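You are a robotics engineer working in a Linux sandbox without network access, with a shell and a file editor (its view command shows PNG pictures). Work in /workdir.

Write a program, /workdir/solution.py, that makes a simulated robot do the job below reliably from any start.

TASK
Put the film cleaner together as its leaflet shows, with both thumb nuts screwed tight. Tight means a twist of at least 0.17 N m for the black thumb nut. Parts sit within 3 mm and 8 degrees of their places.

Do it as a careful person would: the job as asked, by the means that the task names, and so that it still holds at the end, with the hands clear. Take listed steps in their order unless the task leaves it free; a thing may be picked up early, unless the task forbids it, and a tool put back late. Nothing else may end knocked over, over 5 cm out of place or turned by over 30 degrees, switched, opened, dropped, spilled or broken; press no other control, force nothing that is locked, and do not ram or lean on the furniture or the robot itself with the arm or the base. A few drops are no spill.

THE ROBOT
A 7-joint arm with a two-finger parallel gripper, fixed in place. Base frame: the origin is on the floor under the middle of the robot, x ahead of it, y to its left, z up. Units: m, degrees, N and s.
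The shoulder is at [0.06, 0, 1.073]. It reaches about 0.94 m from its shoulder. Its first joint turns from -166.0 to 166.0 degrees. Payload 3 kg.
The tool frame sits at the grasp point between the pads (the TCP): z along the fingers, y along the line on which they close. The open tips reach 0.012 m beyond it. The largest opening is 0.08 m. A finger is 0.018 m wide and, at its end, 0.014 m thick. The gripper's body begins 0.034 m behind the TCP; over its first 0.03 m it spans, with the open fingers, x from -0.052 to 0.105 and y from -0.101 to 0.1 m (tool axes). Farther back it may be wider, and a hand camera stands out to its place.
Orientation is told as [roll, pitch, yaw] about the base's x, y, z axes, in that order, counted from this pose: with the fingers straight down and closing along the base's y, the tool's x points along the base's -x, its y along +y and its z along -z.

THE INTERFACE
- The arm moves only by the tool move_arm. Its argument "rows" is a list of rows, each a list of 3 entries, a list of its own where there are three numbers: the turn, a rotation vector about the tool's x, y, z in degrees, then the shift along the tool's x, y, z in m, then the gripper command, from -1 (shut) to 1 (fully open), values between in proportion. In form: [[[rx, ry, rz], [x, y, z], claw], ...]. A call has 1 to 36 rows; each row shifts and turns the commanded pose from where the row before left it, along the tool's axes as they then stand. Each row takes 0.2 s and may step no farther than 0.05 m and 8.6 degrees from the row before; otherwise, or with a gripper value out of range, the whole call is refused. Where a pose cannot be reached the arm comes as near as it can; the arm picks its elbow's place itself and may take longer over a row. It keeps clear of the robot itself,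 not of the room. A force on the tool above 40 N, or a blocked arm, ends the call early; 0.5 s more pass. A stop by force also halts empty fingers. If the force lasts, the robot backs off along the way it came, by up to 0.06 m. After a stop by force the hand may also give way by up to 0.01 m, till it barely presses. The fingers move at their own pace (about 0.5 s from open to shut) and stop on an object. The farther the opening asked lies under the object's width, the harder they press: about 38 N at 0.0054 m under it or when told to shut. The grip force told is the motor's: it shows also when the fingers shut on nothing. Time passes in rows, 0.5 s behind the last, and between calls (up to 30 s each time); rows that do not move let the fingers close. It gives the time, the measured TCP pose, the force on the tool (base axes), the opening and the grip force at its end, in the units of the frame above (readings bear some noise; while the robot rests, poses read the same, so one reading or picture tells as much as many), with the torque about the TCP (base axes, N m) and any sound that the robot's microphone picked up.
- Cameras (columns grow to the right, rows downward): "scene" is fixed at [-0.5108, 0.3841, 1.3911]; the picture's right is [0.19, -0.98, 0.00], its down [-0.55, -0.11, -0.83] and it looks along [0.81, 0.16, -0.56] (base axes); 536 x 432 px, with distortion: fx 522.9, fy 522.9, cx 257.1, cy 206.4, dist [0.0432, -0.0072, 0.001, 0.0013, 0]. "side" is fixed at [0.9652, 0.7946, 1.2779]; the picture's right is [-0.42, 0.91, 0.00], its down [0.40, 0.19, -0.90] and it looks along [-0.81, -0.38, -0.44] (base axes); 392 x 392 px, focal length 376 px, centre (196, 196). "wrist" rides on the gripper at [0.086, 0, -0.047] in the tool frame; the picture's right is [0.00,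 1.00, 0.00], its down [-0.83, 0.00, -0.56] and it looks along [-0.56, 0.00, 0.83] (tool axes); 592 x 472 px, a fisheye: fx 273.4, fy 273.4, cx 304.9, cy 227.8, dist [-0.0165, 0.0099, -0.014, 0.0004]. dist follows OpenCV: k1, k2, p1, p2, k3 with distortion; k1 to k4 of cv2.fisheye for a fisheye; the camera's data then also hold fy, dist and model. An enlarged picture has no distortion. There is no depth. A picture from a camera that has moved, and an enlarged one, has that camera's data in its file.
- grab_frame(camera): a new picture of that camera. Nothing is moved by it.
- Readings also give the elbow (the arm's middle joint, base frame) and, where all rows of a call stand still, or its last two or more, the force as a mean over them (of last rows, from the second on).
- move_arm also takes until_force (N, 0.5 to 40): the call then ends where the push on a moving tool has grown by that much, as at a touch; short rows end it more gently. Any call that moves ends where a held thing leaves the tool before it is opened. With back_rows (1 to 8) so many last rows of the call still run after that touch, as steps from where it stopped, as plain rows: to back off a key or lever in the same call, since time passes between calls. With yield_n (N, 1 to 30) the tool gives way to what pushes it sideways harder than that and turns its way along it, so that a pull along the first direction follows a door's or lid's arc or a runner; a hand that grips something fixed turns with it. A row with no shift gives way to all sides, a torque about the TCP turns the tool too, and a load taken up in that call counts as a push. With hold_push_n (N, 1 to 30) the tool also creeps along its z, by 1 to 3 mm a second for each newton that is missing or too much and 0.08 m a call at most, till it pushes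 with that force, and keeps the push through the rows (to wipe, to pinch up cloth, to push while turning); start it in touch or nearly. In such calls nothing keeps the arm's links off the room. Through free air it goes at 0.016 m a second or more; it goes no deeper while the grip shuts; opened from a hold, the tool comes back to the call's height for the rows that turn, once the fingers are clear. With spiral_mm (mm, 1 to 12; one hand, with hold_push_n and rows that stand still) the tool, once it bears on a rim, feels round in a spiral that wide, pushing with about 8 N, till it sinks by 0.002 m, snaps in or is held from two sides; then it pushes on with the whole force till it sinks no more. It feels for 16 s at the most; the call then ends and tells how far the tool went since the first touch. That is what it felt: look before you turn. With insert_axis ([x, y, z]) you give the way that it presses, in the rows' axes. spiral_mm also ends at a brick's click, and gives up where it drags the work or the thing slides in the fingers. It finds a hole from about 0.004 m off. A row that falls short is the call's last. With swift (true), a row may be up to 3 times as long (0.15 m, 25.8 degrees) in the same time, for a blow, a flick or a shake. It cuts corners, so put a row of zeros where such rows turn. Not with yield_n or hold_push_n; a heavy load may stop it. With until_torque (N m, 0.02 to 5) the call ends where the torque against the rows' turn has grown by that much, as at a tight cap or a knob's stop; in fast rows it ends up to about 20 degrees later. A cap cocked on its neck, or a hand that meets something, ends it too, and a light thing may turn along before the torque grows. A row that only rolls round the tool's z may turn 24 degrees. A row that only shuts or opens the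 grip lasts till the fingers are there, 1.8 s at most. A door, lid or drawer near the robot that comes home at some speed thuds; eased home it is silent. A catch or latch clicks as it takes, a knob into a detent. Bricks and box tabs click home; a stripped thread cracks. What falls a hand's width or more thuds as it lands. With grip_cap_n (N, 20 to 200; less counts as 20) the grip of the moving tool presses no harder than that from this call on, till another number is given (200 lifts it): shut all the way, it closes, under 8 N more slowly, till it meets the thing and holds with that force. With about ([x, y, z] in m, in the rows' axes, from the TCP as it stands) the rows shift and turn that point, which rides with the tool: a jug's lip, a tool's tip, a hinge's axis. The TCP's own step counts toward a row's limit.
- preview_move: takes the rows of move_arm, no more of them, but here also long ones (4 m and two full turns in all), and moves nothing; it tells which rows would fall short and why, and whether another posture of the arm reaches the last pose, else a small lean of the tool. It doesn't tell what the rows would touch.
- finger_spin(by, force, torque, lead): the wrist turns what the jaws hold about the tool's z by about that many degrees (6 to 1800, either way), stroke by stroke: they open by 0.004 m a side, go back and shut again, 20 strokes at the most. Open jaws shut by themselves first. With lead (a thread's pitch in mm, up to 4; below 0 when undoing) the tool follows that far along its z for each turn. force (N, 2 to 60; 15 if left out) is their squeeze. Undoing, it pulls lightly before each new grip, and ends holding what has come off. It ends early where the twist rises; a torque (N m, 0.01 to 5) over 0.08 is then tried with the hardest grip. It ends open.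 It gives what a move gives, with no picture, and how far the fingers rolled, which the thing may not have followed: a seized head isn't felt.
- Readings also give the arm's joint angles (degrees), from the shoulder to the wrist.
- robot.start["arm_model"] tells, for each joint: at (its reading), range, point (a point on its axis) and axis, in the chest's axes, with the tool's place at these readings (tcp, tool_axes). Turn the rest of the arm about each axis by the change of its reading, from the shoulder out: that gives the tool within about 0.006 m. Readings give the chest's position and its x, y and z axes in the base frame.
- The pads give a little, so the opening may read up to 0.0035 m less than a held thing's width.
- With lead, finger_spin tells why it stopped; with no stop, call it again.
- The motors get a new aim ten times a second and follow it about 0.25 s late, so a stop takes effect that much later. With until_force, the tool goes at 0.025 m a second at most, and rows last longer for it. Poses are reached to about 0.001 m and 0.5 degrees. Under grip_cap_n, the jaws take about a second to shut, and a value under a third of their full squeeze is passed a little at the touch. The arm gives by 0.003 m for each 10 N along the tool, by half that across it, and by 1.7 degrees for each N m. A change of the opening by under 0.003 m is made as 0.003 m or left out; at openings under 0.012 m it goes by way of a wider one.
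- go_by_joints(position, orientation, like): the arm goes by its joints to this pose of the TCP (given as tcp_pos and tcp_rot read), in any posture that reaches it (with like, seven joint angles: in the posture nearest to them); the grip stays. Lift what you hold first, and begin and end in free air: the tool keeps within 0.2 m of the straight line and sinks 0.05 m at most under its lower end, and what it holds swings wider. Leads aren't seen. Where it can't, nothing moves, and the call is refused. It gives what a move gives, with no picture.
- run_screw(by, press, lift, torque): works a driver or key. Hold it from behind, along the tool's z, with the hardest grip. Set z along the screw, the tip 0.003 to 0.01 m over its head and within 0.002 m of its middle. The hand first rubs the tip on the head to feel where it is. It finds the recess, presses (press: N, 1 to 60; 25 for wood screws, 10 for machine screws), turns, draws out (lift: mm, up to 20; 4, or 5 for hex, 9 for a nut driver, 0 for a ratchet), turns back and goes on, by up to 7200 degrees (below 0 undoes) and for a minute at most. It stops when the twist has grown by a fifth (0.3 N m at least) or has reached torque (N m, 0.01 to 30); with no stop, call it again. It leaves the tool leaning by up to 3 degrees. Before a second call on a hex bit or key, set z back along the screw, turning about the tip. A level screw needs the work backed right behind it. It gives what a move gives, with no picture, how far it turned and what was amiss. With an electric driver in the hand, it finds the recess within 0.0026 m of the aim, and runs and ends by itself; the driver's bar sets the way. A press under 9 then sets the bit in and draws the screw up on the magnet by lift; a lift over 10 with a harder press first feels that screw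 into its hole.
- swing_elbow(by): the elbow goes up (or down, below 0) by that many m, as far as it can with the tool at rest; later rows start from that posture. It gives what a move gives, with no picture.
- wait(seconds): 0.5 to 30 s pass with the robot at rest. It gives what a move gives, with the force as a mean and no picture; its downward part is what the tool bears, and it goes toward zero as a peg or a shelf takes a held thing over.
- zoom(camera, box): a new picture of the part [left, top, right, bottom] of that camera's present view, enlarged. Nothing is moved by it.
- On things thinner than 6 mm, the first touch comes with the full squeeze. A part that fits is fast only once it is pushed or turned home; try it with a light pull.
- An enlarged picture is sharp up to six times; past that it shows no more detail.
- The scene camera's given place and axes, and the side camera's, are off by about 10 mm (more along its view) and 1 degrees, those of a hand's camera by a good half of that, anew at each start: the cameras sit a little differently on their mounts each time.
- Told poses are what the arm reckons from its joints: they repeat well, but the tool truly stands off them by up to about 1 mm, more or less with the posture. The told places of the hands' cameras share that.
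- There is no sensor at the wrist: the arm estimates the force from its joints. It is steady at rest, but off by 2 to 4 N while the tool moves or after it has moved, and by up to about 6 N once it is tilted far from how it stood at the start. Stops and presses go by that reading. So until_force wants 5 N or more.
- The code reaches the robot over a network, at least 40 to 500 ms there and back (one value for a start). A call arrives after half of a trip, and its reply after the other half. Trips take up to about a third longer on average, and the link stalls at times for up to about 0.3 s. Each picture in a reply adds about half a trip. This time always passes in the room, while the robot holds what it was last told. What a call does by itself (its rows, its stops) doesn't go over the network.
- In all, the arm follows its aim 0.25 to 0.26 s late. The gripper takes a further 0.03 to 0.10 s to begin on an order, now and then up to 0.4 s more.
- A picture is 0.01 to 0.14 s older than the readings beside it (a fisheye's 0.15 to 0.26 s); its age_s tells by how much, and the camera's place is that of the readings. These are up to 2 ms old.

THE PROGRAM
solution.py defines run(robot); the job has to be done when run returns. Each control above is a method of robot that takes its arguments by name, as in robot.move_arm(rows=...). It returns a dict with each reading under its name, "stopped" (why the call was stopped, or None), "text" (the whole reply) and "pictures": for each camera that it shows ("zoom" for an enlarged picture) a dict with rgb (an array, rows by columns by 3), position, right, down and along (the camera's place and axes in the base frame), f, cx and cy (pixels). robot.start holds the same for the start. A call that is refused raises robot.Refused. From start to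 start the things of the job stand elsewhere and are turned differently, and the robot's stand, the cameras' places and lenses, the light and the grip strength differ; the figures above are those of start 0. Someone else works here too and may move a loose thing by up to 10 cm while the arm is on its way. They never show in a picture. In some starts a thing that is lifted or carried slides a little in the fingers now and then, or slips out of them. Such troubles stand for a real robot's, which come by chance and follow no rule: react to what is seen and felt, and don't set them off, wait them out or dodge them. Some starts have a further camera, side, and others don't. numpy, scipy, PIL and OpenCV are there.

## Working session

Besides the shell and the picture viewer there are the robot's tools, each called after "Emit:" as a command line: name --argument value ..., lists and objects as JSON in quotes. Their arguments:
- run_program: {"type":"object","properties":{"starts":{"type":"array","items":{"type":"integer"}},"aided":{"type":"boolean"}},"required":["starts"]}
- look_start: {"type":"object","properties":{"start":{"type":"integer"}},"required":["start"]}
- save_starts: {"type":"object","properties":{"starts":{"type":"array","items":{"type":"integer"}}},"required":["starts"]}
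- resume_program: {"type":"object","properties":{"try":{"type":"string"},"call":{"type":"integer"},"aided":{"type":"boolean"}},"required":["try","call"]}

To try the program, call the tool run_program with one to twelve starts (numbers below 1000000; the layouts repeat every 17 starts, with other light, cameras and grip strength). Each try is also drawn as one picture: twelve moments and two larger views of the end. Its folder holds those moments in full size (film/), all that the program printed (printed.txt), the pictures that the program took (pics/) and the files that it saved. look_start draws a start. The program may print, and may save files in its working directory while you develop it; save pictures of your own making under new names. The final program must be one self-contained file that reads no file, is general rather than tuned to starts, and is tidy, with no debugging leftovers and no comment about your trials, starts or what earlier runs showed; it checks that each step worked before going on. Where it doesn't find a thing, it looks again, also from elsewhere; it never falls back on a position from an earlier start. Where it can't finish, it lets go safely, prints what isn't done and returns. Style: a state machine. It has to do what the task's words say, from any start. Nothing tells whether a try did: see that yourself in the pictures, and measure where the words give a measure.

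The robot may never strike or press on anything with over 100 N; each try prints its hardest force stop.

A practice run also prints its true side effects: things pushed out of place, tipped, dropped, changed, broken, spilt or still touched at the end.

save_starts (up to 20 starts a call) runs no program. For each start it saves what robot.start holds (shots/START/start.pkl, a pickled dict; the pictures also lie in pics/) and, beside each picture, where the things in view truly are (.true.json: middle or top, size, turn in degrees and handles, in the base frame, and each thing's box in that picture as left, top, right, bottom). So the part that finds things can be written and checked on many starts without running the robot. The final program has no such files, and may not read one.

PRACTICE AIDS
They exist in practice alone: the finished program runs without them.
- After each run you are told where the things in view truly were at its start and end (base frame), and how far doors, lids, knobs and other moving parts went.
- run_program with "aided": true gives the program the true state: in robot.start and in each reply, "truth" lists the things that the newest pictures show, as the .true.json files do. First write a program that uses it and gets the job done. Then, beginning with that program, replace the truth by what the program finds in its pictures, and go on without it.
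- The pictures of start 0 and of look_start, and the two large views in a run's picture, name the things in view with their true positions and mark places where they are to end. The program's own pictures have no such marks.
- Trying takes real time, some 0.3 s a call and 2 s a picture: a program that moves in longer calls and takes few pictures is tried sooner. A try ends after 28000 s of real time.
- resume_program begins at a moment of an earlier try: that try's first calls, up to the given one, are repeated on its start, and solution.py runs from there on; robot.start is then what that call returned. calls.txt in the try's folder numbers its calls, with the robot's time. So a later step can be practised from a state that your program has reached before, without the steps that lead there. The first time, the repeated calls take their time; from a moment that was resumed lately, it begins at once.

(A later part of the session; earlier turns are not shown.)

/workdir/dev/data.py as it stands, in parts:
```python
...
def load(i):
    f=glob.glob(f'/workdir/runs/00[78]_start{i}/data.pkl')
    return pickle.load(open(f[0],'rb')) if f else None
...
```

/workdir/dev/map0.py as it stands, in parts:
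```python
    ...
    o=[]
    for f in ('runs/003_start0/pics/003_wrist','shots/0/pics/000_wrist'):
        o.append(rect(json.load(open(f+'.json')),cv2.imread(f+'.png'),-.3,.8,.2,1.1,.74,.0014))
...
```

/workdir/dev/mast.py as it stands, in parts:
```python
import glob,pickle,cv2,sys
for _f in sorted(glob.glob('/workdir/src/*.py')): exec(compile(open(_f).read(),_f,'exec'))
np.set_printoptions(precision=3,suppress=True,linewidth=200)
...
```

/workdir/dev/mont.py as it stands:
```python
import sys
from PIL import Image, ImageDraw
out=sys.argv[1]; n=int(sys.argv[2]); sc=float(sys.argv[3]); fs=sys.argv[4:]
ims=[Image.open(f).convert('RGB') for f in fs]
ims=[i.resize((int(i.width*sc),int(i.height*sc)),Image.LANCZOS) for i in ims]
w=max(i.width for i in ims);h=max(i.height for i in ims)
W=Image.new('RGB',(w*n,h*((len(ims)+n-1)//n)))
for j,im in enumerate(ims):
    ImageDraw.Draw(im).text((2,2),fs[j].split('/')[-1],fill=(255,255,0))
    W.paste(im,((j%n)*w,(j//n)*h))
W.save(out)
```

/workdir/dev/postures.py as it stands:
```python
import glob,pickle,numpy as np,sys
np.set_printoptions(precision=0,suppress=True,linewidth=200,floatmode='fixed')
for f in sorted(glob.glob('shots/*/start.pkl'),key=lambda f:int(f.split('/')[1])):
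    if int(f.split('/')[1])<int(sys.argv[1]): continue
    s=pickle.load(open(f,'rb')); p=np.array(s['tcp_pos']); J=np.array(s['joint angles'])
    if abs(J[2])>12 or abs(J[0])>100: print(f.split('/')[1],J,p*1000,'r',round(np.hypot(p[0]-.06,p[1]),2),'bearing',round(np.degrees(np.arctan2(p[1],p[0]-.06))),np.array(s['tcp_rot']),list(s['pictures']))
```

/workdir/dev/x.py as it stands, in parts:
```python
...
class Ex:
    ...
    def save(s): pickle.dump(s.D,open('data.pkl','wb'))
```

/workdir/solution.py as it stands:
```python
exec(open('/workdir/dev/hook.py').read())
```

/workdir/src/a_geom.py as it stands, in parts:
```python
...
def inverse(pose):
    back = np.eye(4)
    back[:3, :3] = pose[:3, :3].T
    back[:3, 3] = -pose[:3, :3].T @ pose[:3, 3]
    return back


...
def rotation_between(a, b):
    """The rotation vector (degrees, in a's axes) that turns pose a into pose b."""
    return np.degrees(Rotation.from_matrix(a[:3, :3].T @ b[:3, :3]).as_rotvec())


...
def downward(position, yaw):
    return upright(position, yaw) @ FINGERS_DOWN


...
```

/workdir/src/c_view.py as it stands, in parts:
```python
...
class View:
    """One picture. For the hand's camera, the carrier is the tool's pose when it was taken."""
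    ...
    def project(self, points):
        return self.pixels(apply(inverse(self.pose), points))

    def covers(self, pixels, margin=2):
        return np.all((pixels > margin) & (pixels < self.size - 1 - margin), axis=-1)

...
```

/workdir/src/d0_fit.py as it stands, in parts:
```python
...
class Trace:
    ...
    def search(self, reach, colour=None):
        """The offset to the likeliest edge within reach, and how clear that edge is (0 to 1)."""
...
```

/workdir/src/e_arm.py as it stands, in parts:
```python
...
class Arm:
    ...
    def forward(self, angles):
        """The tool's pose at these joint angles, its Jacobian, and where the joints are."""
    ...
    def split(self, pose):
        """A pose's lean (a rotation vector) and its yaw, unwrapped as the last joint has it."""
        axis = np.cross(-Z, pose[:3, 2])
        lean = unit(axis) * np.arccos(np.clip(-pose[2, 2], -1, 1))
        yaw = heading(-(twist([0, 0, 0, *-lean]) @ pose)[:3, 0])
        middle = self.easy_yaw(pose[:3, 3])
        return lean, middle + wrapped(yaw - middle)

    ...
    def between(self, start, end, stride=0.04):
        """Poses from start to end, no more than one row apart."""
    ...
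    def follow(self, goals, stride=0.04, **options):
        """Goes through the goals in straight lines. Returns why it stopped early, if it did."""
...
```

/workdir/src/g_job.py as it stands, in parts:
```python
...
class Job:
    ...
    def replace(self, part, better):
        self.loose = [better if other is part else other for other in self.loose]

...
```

View /tmp/m.png

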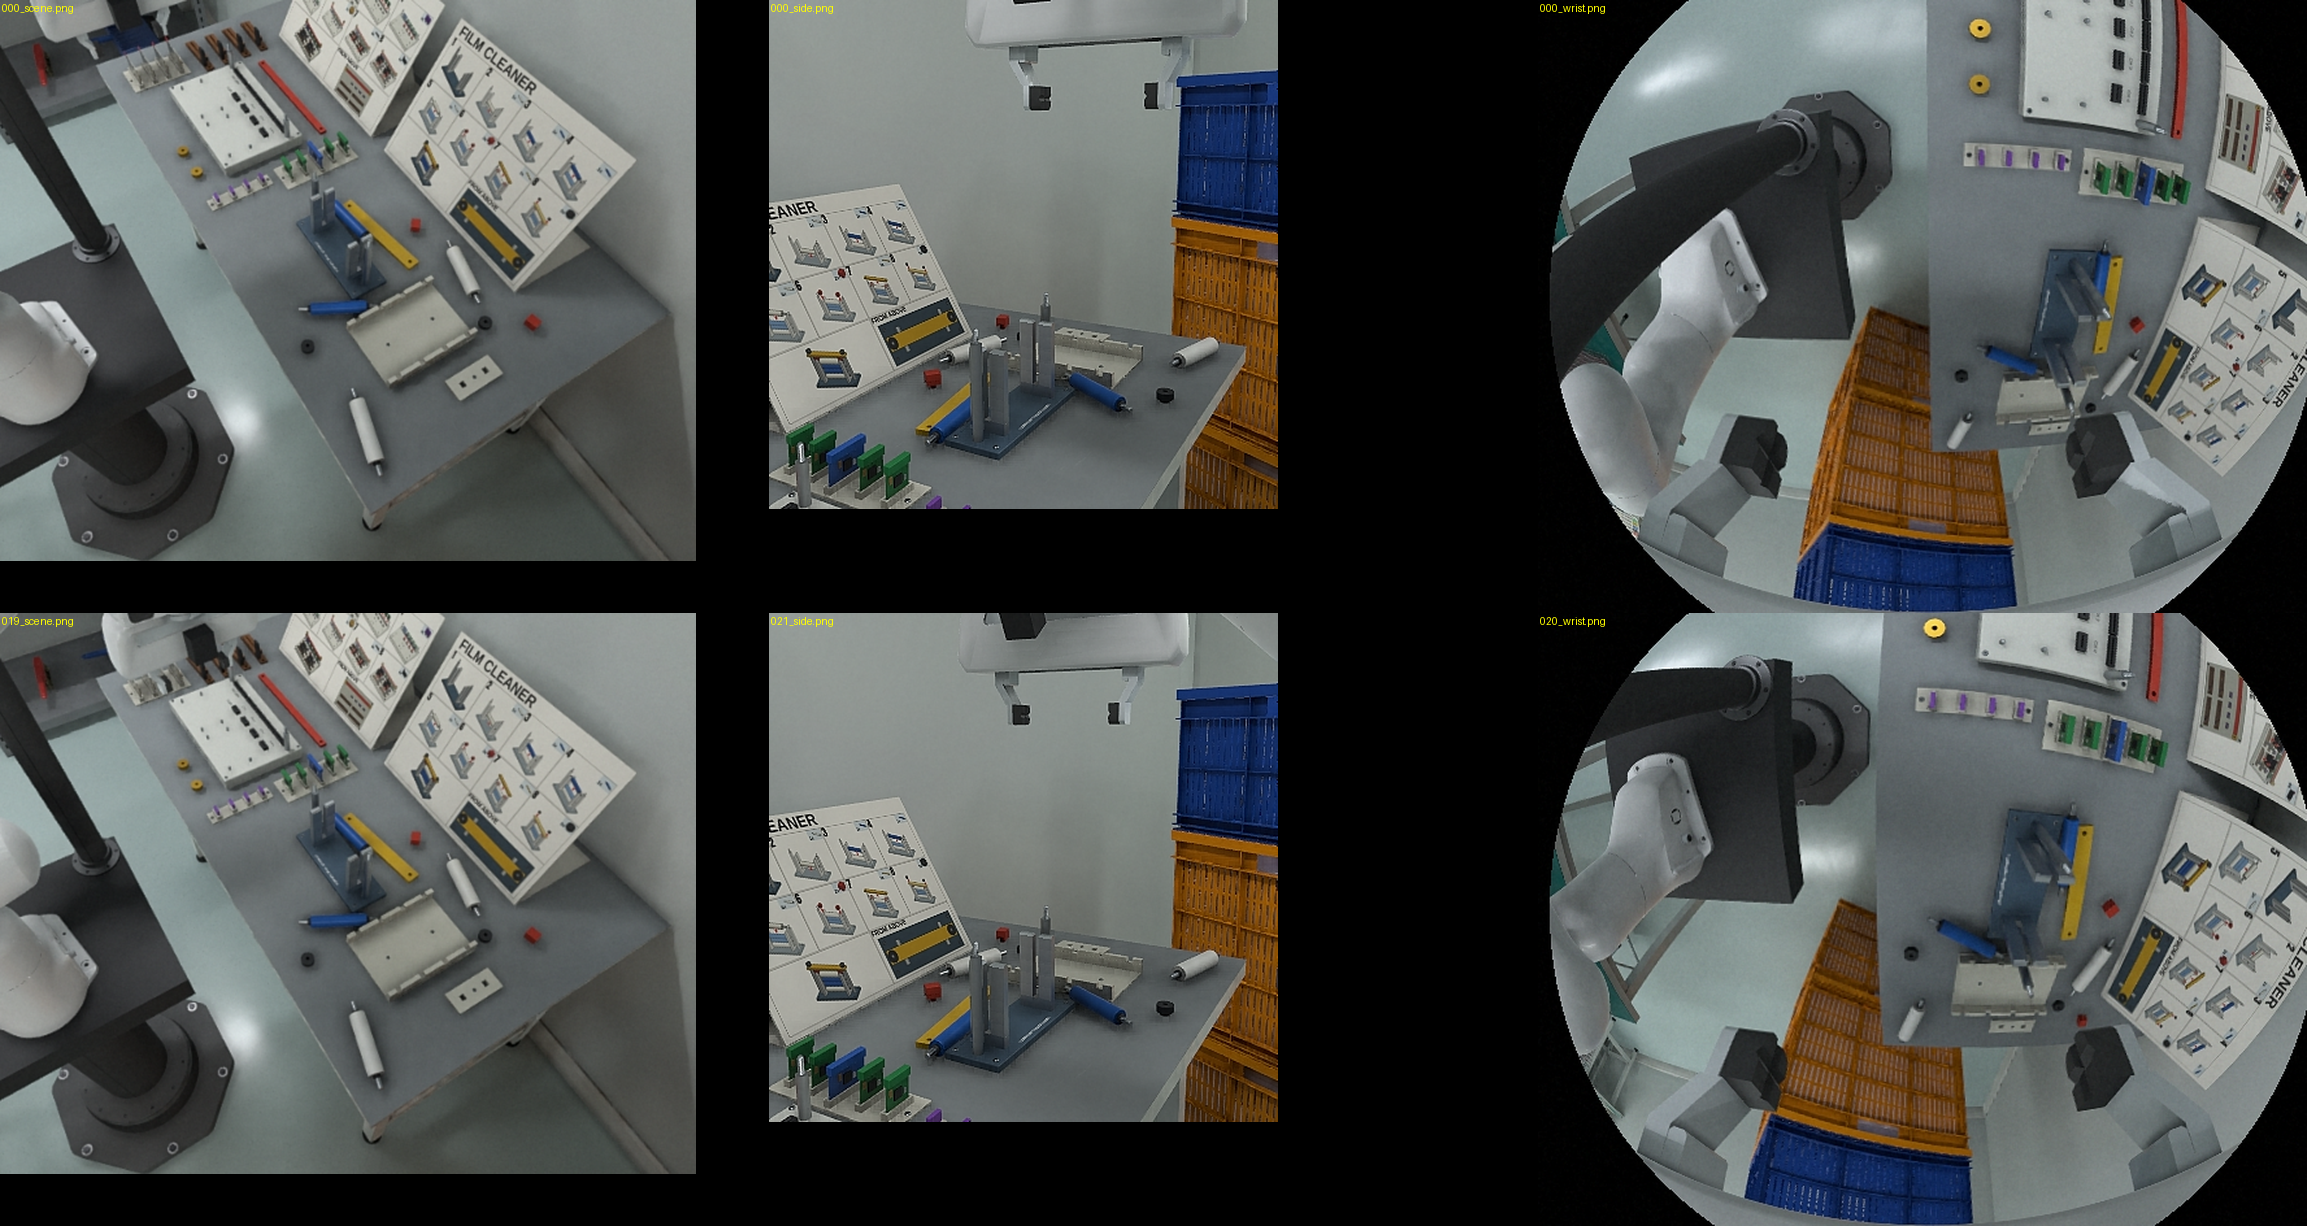

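```bash
cd /workdir && cat src/c_view.py | head -90; cat src/a_geom.py | head -100; ls shots; python3 - <<'E'
import pickle
s=pickle.load(open('shots/101/start.pkl','rb'))
print(s.keys()); print(s['arm_model']); print(s['text'])
E
```

```text
# ---------------------------------------------------------------- pictures

def ramp(values, start, end):
    return np.clip((values - start) / (end - start), 0, 1)


def band(values, a, b, c, d):
    return np.minimum(ramp(values, a, b), ramp(values, d, c))


def told_pose(picture):
    pose = shift(*picture["position"])
    pose[:3, :3] = Rotation.from_matrix(np.c_[picture["right"], picture["down"], picture["along"]]).as_matrix()
    return pose


class View:
    """One picture. For the hand's camera, the carrier is the tool's pose when it was taken."""

    def __init__(self, picture, camera=None, gap=0.0):
        self.f, self.centre = picture["f"], np.array([picture["cx"], picture["cy"]]) - 0.5
        self.lens, self.dist = picture.get("model"), picture.get("dist")
        self.camera, self.gap = camera, gap
        self.carrier = told_pose(picture) @ inverse(camera.told_mount if camera else np.eye(4))
        self.rgb = cv2.GaussianBlur(picture["rgb"].astype(np.float32), (0, 0), 0.8)
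        self.size = np.array(self.rgb.shape[1::-1])
        self.members, self.edge_maps = {}, {}

    @property
    def pose(self):
        return self.carrier @ self.camera.mount if self.camera else self.carrier

    @property
    def eye(self):
        return self.pose[:3, 3]

    def pixels(self, local):
        """Where points given in the camera's axes appear."""
        x, y, z = np.moveaxis(local, -1, 0)
        if self.lens == "fisheye":
            radius = np.hypot(x, y) + 1e-12
            angle = np.arctan2(radius, z)
            scale = angle * np.polyval([*self.dist[::-1], 1], angle ** 2) / radius
            scale = np.where(angle < 1.02, scale, 1e3)
            return np.stack([x * scale, y * scale], -1) * self.f + self.centre
        x, y = x / np.maximum(z, 1e-6), y / np.maximum(z, 1e-6)
        if self.lens is not None:
            k1, k2, p1, p2, k3 = self.dist
            r2 = np.minimum(x * x + y * y, 1.0)
            scale = np.polyval([k3, k2, k1, 1], r2)
            x, y = (x * scale + 2 * p1 * x * y + p2 * (r2 + 2 * x * x),
                    y * scale + 2 * p2 * x * y + p1 * (r2 + 2 * y * y))
        return np.clip(np.stack([x, y], -1) * self.f + self.centre, -1e4, 1e4)

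    def project(self, points):
        return self.pixels(apply(inverse(self.pose), points))

    def covers(self, pixels, margin=2):
        return np.all((pixels > margin) & (pixels < self.size - 1 - margin), axis=-1)

    def sample(self, image, pixels):
        """Values of an image at a table of pixels."""
        return cv2.remap(image, pixels.astype(np.float32), None, cv2.INTER_LINEAR,
                         borderMode=cv2.BORDER_REPLICATE)

    def lookup(self, image, pixels):
        """Values of an image at a list of pixels."""
        columns, rows = np.moveaxis(np.clip(np.round(pixels), 0, self.size - 1).astype(int), -1, 0)
        return image[rows, columns]

    def tones(self):
        """Each pixel's tint and lightness, as logarithms over those of the bare bench."""
        log = np.log(self.rgb + 8)
        light = log.mean(axis=2)
        tint = log - light[..., None]
        if self.camera is None or self.camera.bench is None:
            grey = (np.abs(tint).max(axis=2) < 0.2) & (self.rgb.min(axis=2) > 30)
            return tint - np.median(tint[grey], axis=0), light - np.median(light[grey])
        tint -= self.camera.bench_tint
        pixels = self.project(self.camera.bench)
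        pixels = pixels[self.covers(pixels) & (np.abs(self.lookup(tint, pixels)).max(axis=1) < 0.03)]
        if len(pixels) < 30:
            return tint, light - np.median(light)
        across, down = np.moveaxis(np.indices(self.size).T - self.centre, -1, 0) / self.f
        basis = np.stack([np.ones_like(down), across, down, across ** 2 + down ** 2], -1)
        terms, levels = self.lookup(basis, pixels), self.lookup(light, pixels)
        shading = np.array([np.median(levels), 0.0, 0.0, 0.0])
"""Assembles the film cleaner: four rolls, two pressure blocks, the bridge and two thumb nuts.

Everything is found with the cameras. Shapes are matched to picture edges, grasps are planned
against a model of the hand and the bench, and a state machine checks every step.
Lengths are in metres, angles in degrees, poses are 4 x 4 matrices.
"""
import contextlib
import enum
import functools
import itertools
from collections import namedtuple

import cv2
import numpy as np
from scipy.spatial import ConvexHull
from scipy.spatial.transform import Rotation

X, Y, Z = np.eye(3)
FINGERS_DOWN = np.diag([-1.0, 1.0, -1.0, 1.0])


# ---------------------------------------------------------------- poses

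def shift(x=0.0, y=0.0, z=0.0):
    pose = np.eye(4)
    pose[:3, 3] = x, y, z
    return pose


def turn(axis, degrees):
    pose = np.eye(4)
    pose[:3, :3] = cv2.Rodrigues(np.radians(degrees) * np.asarray(axis, float))[0]
    return pose


def twist(six):
    """The pose of a shift and a rotation vector (radians)."""
    pose = shift(*six[:3])
    pose[:3, :3] = cv2.Rodrigues(np.asarray(six[3:], float))[0]
    return pose


def inverse(pose):
    back = np.eye(4)
    back[:3, :3] = pose[:3, :3].T
    back[:3, 3] = -pose[:3, :3].T @ pose[:3, 3]
    return back


def apply(pose, points):
    return np.asarray(points, float) @ pose[:3, :3].T + pose[:3, 3]


def unit(vectors):
    vectors = np.asarray(vectors, float)
    return vectors / (np.linalg.norm(vectors, axis=-1, keepdims=True) + 1e-12)


def rotation_between(a, b):
    """The rotation vector (degrees, in a's axes) that turns pose a into pose b."""
    return np.degrees(Rotation.from_matrix(a[:3, :3].T @ b[:3, :3]).as_rotvec())


def angle_between(a, b):
    return float(np.degrees(np.arccos(np.clip((np.sum(a[:3, :3] * b[:3, :3]) - 1) / 2, -1, 1))))


def distance(a, b):
    return float(np.linalg.norm(a[:3, 3] - b[:3, 3]))


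def slant(direction):
    """How far a direction is from straight up."""
    return float(np.degrees(np.arccos(np.clip(direction[2], -1, 1))))


def heading(vector):
    return float(np.degrees(np.arctan2(vector[1], vector[0])))


def wrapped(degrees, period=360.0):
    return (degrees + period / 2) % period - period / 2


def turning(direction, goal):
    """The shortest turn that takes one direction into another."""
    return turn(unit(np.cross(direction + 1e-6 * X, goal)), np.degrees(np.arccos(np.clip(direction @ goal, -1, 1))))


def upright(position, yaw):
    return shift(*position) @ turn(Z, yaw)


def about(point, yaw):
    """A turn about the vertical through a point."""
    return upright(point, yaw) @ shift(*-point)


def downward(position, yaw):
    return upright(position, yaw) @ FINGERS_DOWN
0
1
10
100
101
102
103
104
105
106
107
108
109
11
110
111
112
113
114
115
116
117
118
119
12
13
14
15
16
2
3
4
5
6
7
8
9
dict_keys(['stopped', 'text', 't', 'tcp_pos', 'tcp_rot', 'wrist_force', 'torque', 'finger_gap', 'grip_force', 'joint angles', 'elbow', 'chest position', 'chest axes', 'pictures', 'arm_model'])
{'at': [62.85, -26.09, 35.57, 143.88, 17.37, 58.99, 86.43], 'range': [[-164.0, 164.0], [-99.0, 99.0], [-164.0, 164.0], [6.0, 174.0], [-164.0, 164.0], [-33.0, 179.0], [-209.0, 119.0]], 'point': [[0.06, 0.0, 0.0], [0.06, 0.0, 0.0], [-0.0034, -0.1237, 0.2838], [-0.0186, -0.0481, 0.3133], [-0.0201, 0.3225, 0.1832], [-0.0201, 0.3225, 0.1832], [-0.0146, 0.4104, 0.0763]], 'axis': [[0.0, 0.0, 1.0], [-0.8898, 0.4563, 0.0], [-0.2007, -0.3913, 0.8981], [-0.9622, -0.0937, -0.2558], [0.0535, 0.8557, -0.5146], [-0.998, 0.0625, 0.0002], [-0.0001, 0.0007, -1.0]], 'slides': [False, False, False, False, False, False, False], 'tcp': [-0.0146, 0.4104, -0.0237], 'tool_axes': [[-1.0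, 0.0002, 0.0001], [0.0002, 1.0, 0.0007], [-0.0001, 0.0007, -1.0]]}
t: 0.0
tcp_pos: [-0.0147, 0.4104, 1.0491]
tcp_rot: [0.0, 0.0, 0.0]
wrist_force: [0.0, 0.0, 0.0]
torque: [0.0, 0.0, 0.0]
finger_gap: 0.08
grip_force: 0.0
joint angles: [62.9, -26.1, 35.6, 143.9, 17.4, 59.0, 86.4]
elbow: [-0.0189, -0.048, 1.386]
chest position: [0.0, 0.0001, 1.0731]
chest axes: [[1.0, 0.0004, 0.0], [-0.0004, 1.0, 0.0], [0.0, 0.0, 1.0]]
```

View /workdir/runs/027_start51/film.png

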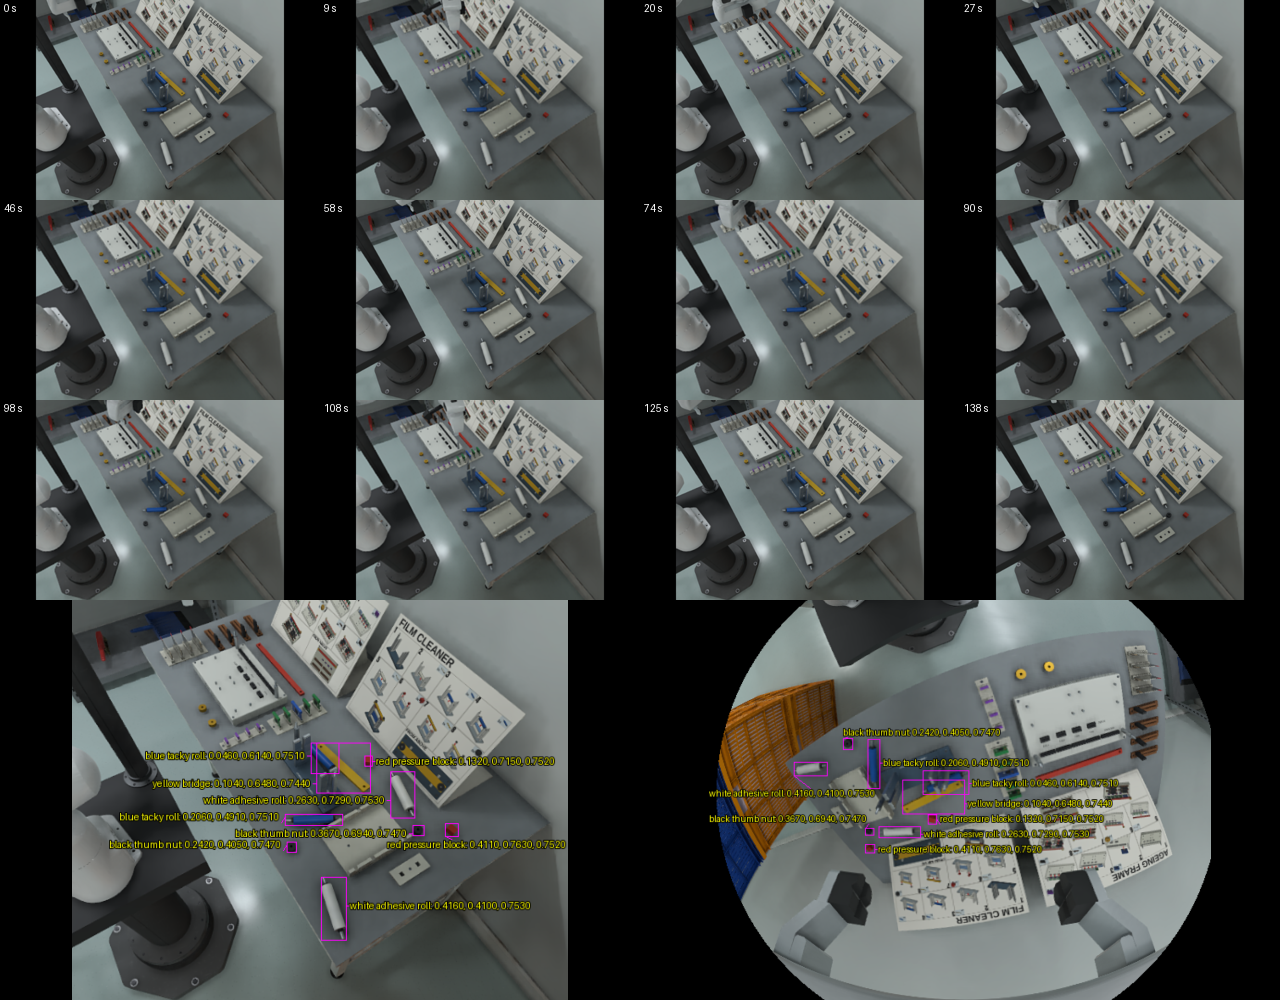

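```bash
cd /workdir && export OMP_NUM_THREADS=1 && cat > /tmp/tri.py <<'E'
import glob,pickle,cv2,sys,json
from PIL import Image
for _f in sorted(glob.glob('/workdir/src/*.py')): exec(compile(open(_f).read(),_f,'exec'))
np.set_printoptions(precision=3,suppress=True,linewidth=200)
from scipy.optimize import least_squares
def V(n):
    d=json.load(open(f'runs/027_start51/pics/{n}.json')); d['rgb']=np.array(Image.open(f'runs/027_start51/pics/{n}.png').convert('RGB')); return View(d)
obs=[(V('000_scene'),(97/1.3,243/1.3)),(V('000_wrist'),((1787-1538)/1.3,140/1.3)),(V('020_wrist'),((1745-1538)/1.3,(688-613)/1.3))]
r=least_squares(lambda p:np.concatenate([v.project(p[None])[0]-px for v,px in obs]),[-0.05,0.2,0.75]); print(r.x,r.fun)
b=r.x
for n in ('000_scene','000_wrist','011_wrist','020_wrist','029_wrist','044_wrist','052_wrist','066_wrist'):
    v=V(n); im=np.array(Image.open(f'runs/027_start51/pics/{n}.png').convert('RGB')).copy()
    for z in np.arange(b[2],1.8,0.1):
        u=v.project(np.array([[b[0],b[1],z]]))[0]
        if v.covers(u): cv2.circle(im,tuple(u.astype(int)),3,(255,0,0),-1); cv2.putText(im,f'{z:.2f}',tuple(u.astype(int)),0,0.4,(255,255,0))
    Image.fromarray(im).save(f'/tmp/t_{n}.png')
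E
python3 /tmp/tri.py; python3 dev/mont.py /tmp/m.png 4 0.8 /tmp/t_*.png
```

```text
[-0.166  0.17   0.758] [-3.525  0.369  2.593  1.734  0.098 -1.402]
```

View /tmp/m.png

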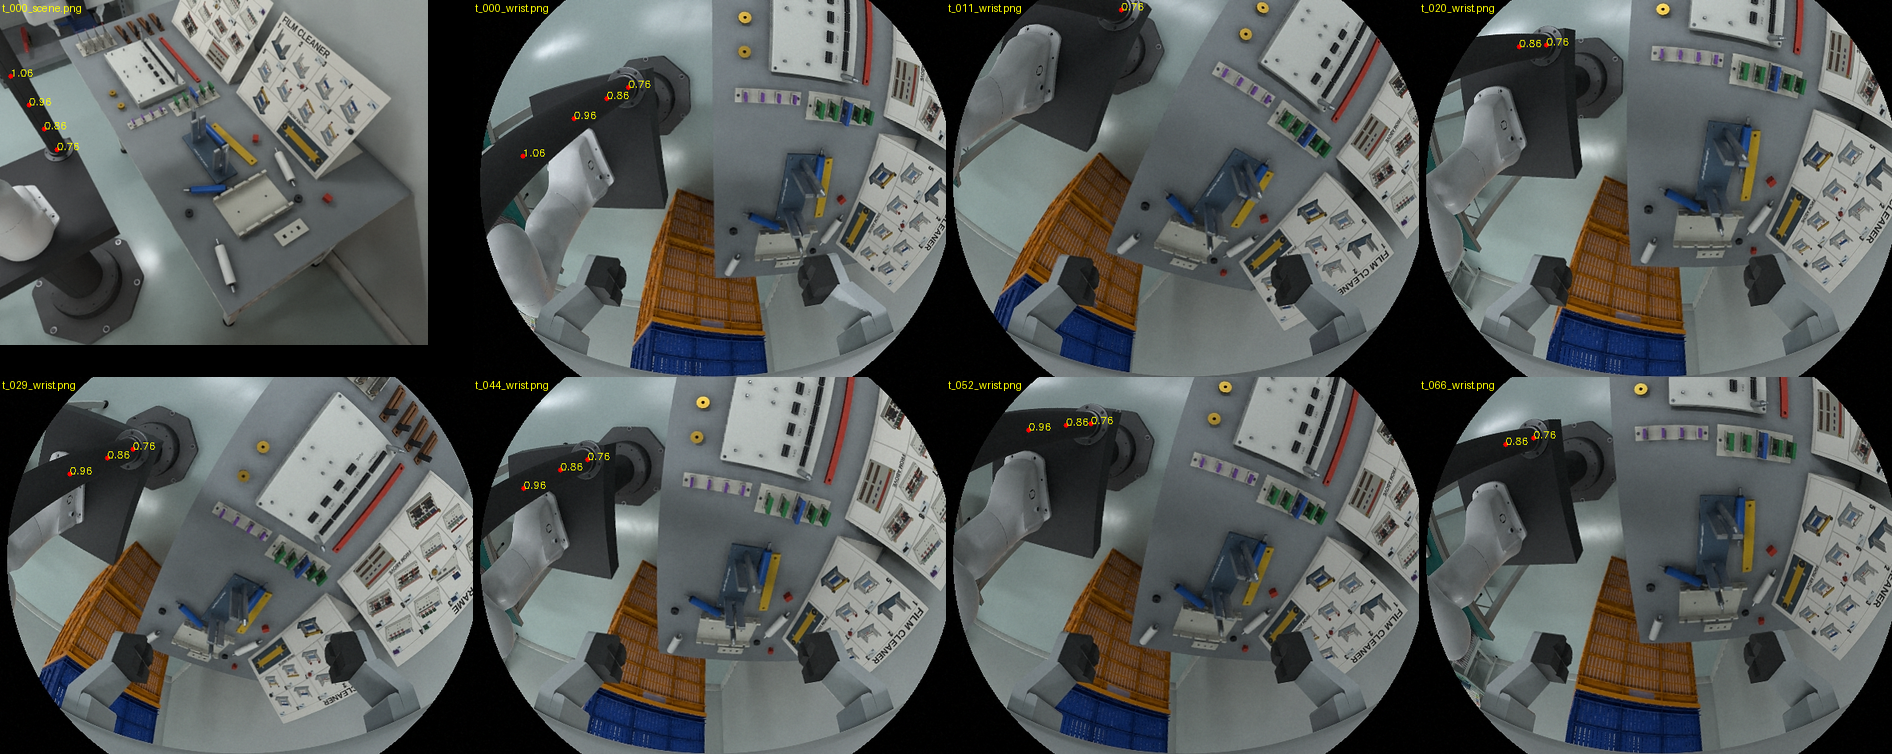

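```bash
cd /workdir && export OMP_NUM_THREADS=1 && cat > /tmp/sk.py <<'E'
import glob,pickle,cv2,sys,json,re
for _f in sorted(glob.glob('/workdir/src/*.py')): exec(compile(open(_f).read(),_f,'exec'))
np.set_printoptions(precision=3,suppress=True,linewidth=200)
class R: start=pickle.load(open('shots/101/start.pkl','rb'))
arm=Arm(R)
im=np.full((700,2100,3),255,np.uint8)
def px(p,k):
    a,b=((0,1),(0,2),(1,2))[k]
    o=(0.4,0.2,0.2)[0] if a==0 else 0.25
    return (int(k*700+(p[a]+o)*800), int(650-(p[b]+(0.2 if b==1 else -0.9))*800))
for k in range(3):
    a,b=((0,1),(0,2),(1,2))[k]
    for g in np.arange(-0.4,1.8,0.1):
        p=np.zeros(3); p[a]=g; p[b]=-1; q=p.copy(); q[b]=2
        if -0.31<g<0.56-0.1*(a==0): cv2.line(im,px(p,k),px(q,k),(220,220,220)); cv2.putText(im,f'{g:.1f}',(px(p,k)[0],690),0,0.4,(0,0,0))
        p=np.zeros(3); p[b]=g; p[a]=-0.25; q=p.copy(); q[a]=0.45
        cv2.line(im,px(p,k),px(q,k),(220,220,220)); cv2.putText(im,f'{g:.1f}',px(p,k),0,0.4,(0,0,0))
    cv2.line(im,px([-0.166,0.17,0.76],k),px([-0.166,0.17,1.7],k),(0,0,0),6)
for i,l in enumerate(open('runs/027_start51/joints.txt')):
    q=np.array([float(x) for x in re.search(r'\[(.*?)\]',l).group(1).split()])
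    T,_,pts=arm.forward(q); pts=[*pts,T[:3,3]]
    c=(0,0,255) if i==0 else tuple(int(x) for x in np.random.default_rng(i).integers(0,200,3))
    for k in range(3):
        for a,b in zip(pts,pts[1:]): cv2.line(im,px(a,k),px(b,k),c,3 if i==0 else 1,cv2.LINE_AA)
cv2.imwrite('/tmp/m.png',im)
E
python3 /tmp/sk.py
```

```text
(no output)
```

View /tmp/m.png

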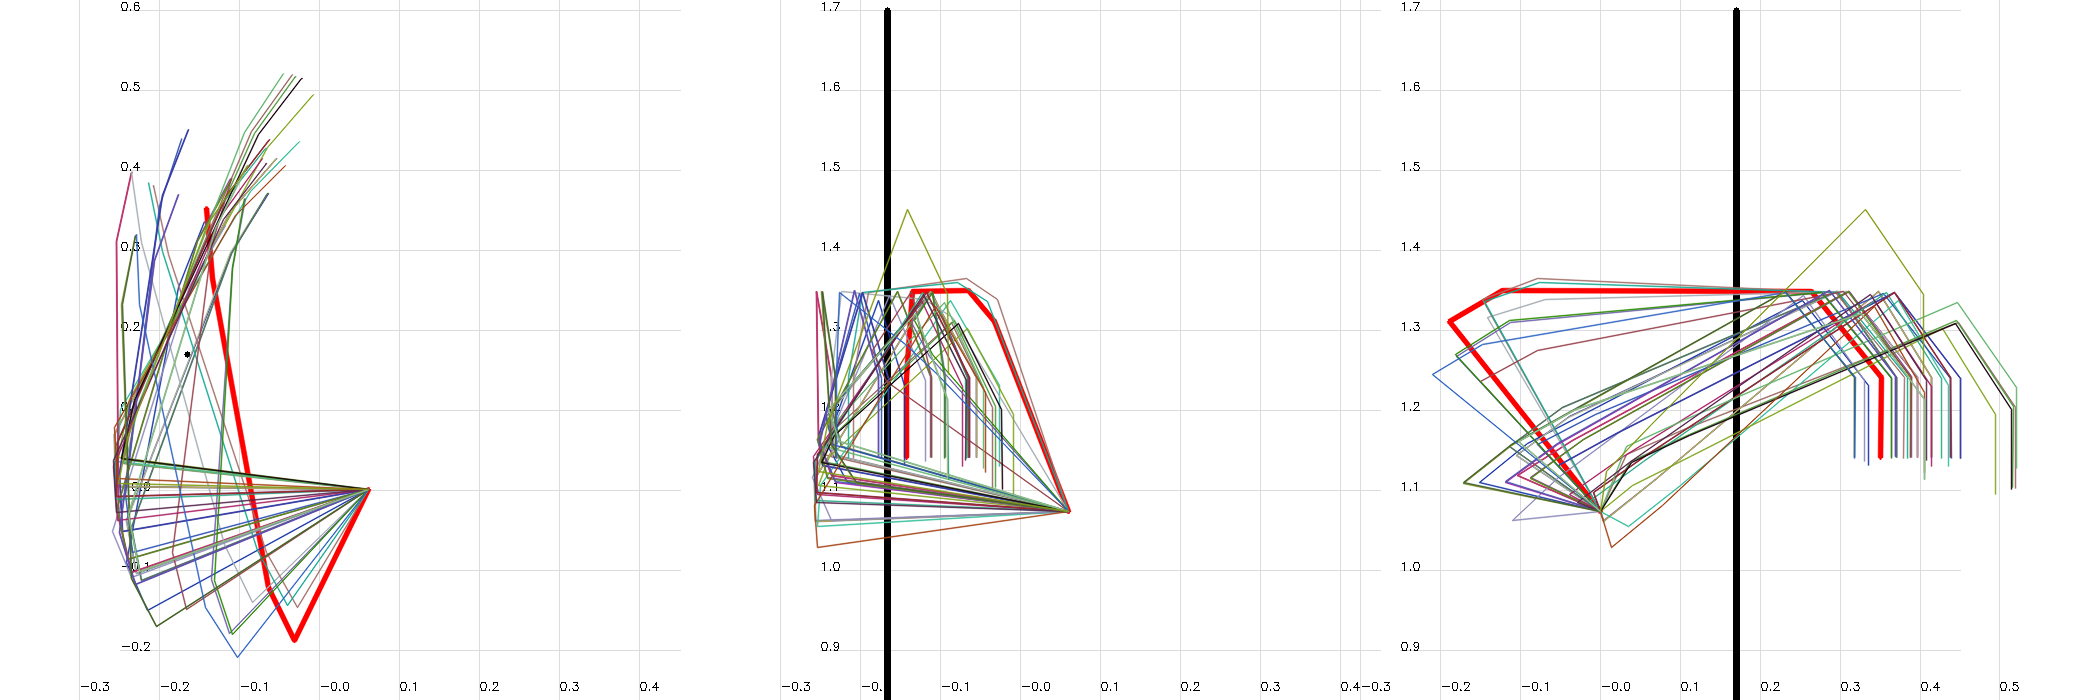

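```bash
cd /workdir && ls shots/101/pics; python3 dev/mont.py /tmp/m.png 7 0.7 $(ls shots/*/pics/000_side.png 2>/dev/null); python3 dev/postures.py 100 | head -40
```

```text
000_scene.json
000_scene.png
000_scene.true.json
000_side.json
000_side.png
000_side.true.json
000_wrist.json
000_wrist.png
000_wrist.true.json
101 [ 63. -26.  36. 144.  17.  59.  86.] [ -15.  410. 1049.] r 0.42 bearing 100 [0. 0. 0.] ['scene', 'wrist', 'side']
107 [ 65. -15.  21. 133.   6.  61.  83.] [  78.  469. 1075.] r 0.47 bearing 88 [ 0.  0. -0.] ['scene', 'wrist', 'side']
114 [ 42. -16.  56. 120.  14.  70.  92.] [ -57.  496. 1122.] r 0.51 bearing 103 [0. 0. 0.] ['scene', 'wrist', 'side']
117 [ 56. -34.  35. 135.  19.  75.  81.] [   2.  404. 1142.] r 0.41 bearing 98 [0. 0. 0.] ['scene', 'wrist', 'side']
118 [ 73. -26.  30. 141.  14.  63.  93.] [ -51.  404. 1080.] r 0.42 bearing 105 [0. 0. 0.] ['scene', 'wrist', 'side']
119 [ 50. -14.  49. 117.  11.  72.  95.] [ -62.  498. 1146.] r 0.51 bearing 104 [ 0. -0.  0.] ['scene', 'wrist', 'side']
```

View /tmp/m.png

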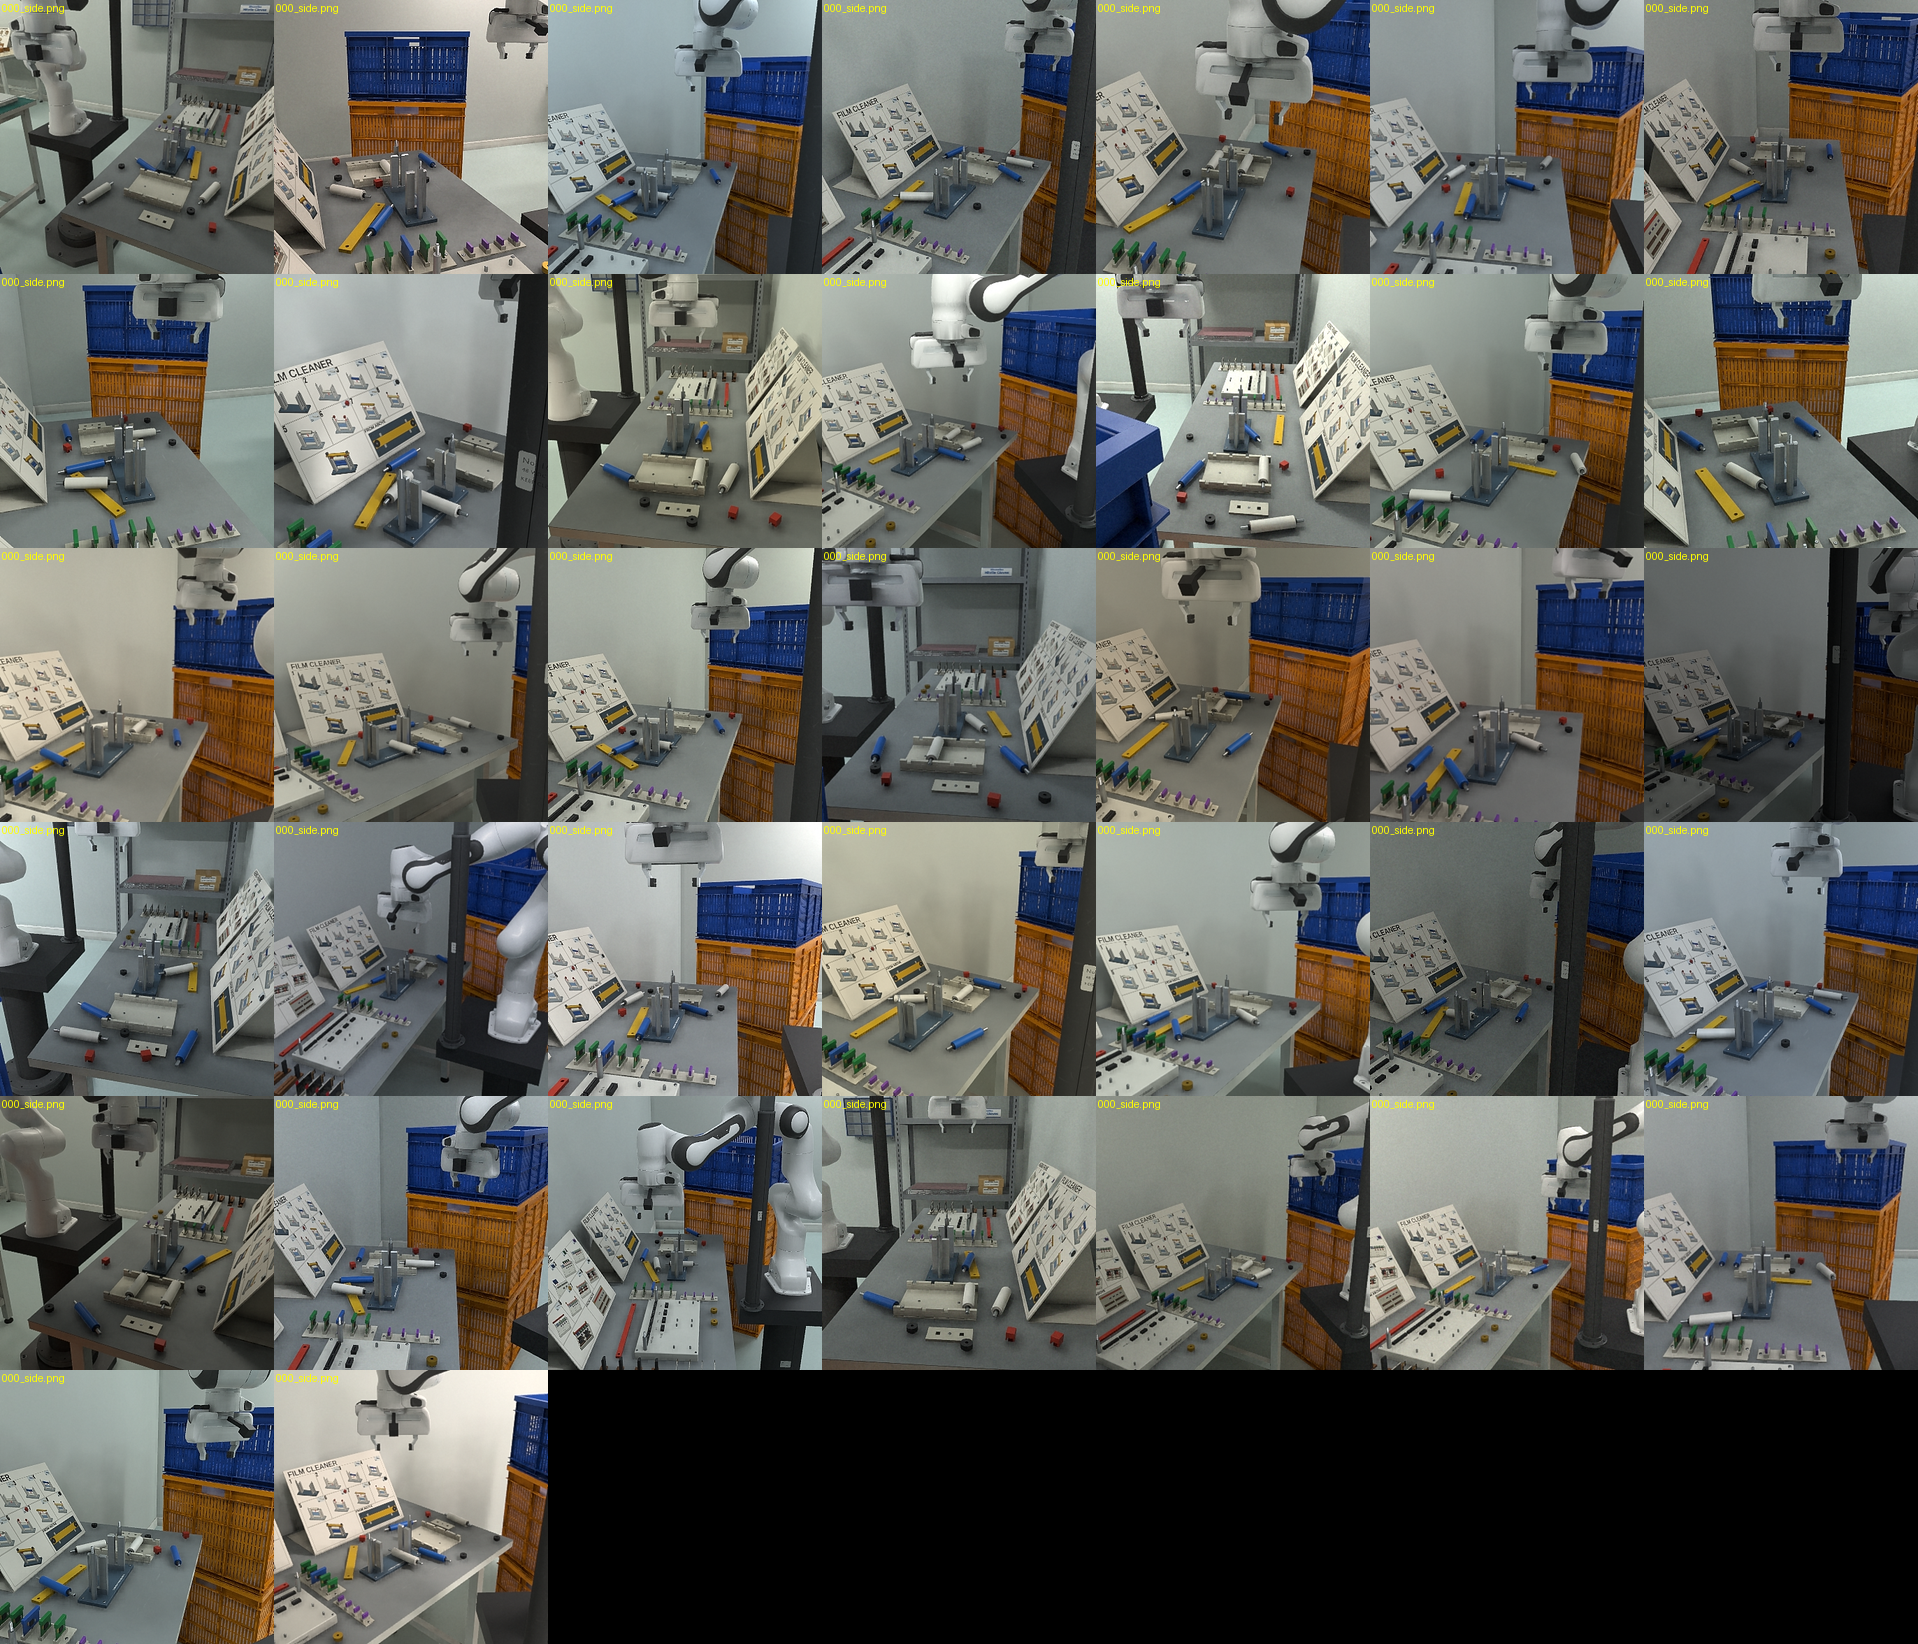

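```bash
cd /workdir && cat > dev/x_post.py <<'E'
exec(open('/workdir/dev/hook.py').read())
def run(robot):
    arm=Arm(robot)
    print(robot.start['arm_model']['range'])
    def rows_for(*goals):
        poses=[arm.pose]
        for g in goals: poses+=arm.between(poses[-1],g,0.045)
        return [[rotation_between(a, b).tolist(), (inverse(a) @ b)[:3, 3].tolist(), 1.0] for a, b in itertools.pairwise(poses)]
    def pv(tag,*goals):
        r=robot.preview_move(rows=rows_for(*goals)); print(tag,'::',r['text'][:600].replace('\n',' | '))
    pv('to bench',downward([0.15,0.55,1.1],0))
    pv('up',downward([-0.14,0.35,1.5],0),downward([0.2,0.35,1.5],0))
    pv('in',downward([0.3,0.35,1.14],0))
    for name in ('scene','side'):
        pass
    # look at the pole from the hand
    for k,(yaw,lean) in enumerate(((0,0),)):
        pass
    for i in range(6):
        p=arm.pose; p[0,3]+=0.025
        print(arm.follow([p]),np.array(arm.reading['joint angles']),np.array(arm.reading['elbow'])*1000,arm.force, arm.reading['text'].split('elbow')[-1][:200].replace('\n',' | '))
    robot.grab_frame(camera='wrist'); robot.grab_frame(camera='scene')
E
cp dev/x_post.py solution.py
```

```text
(no output)
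```

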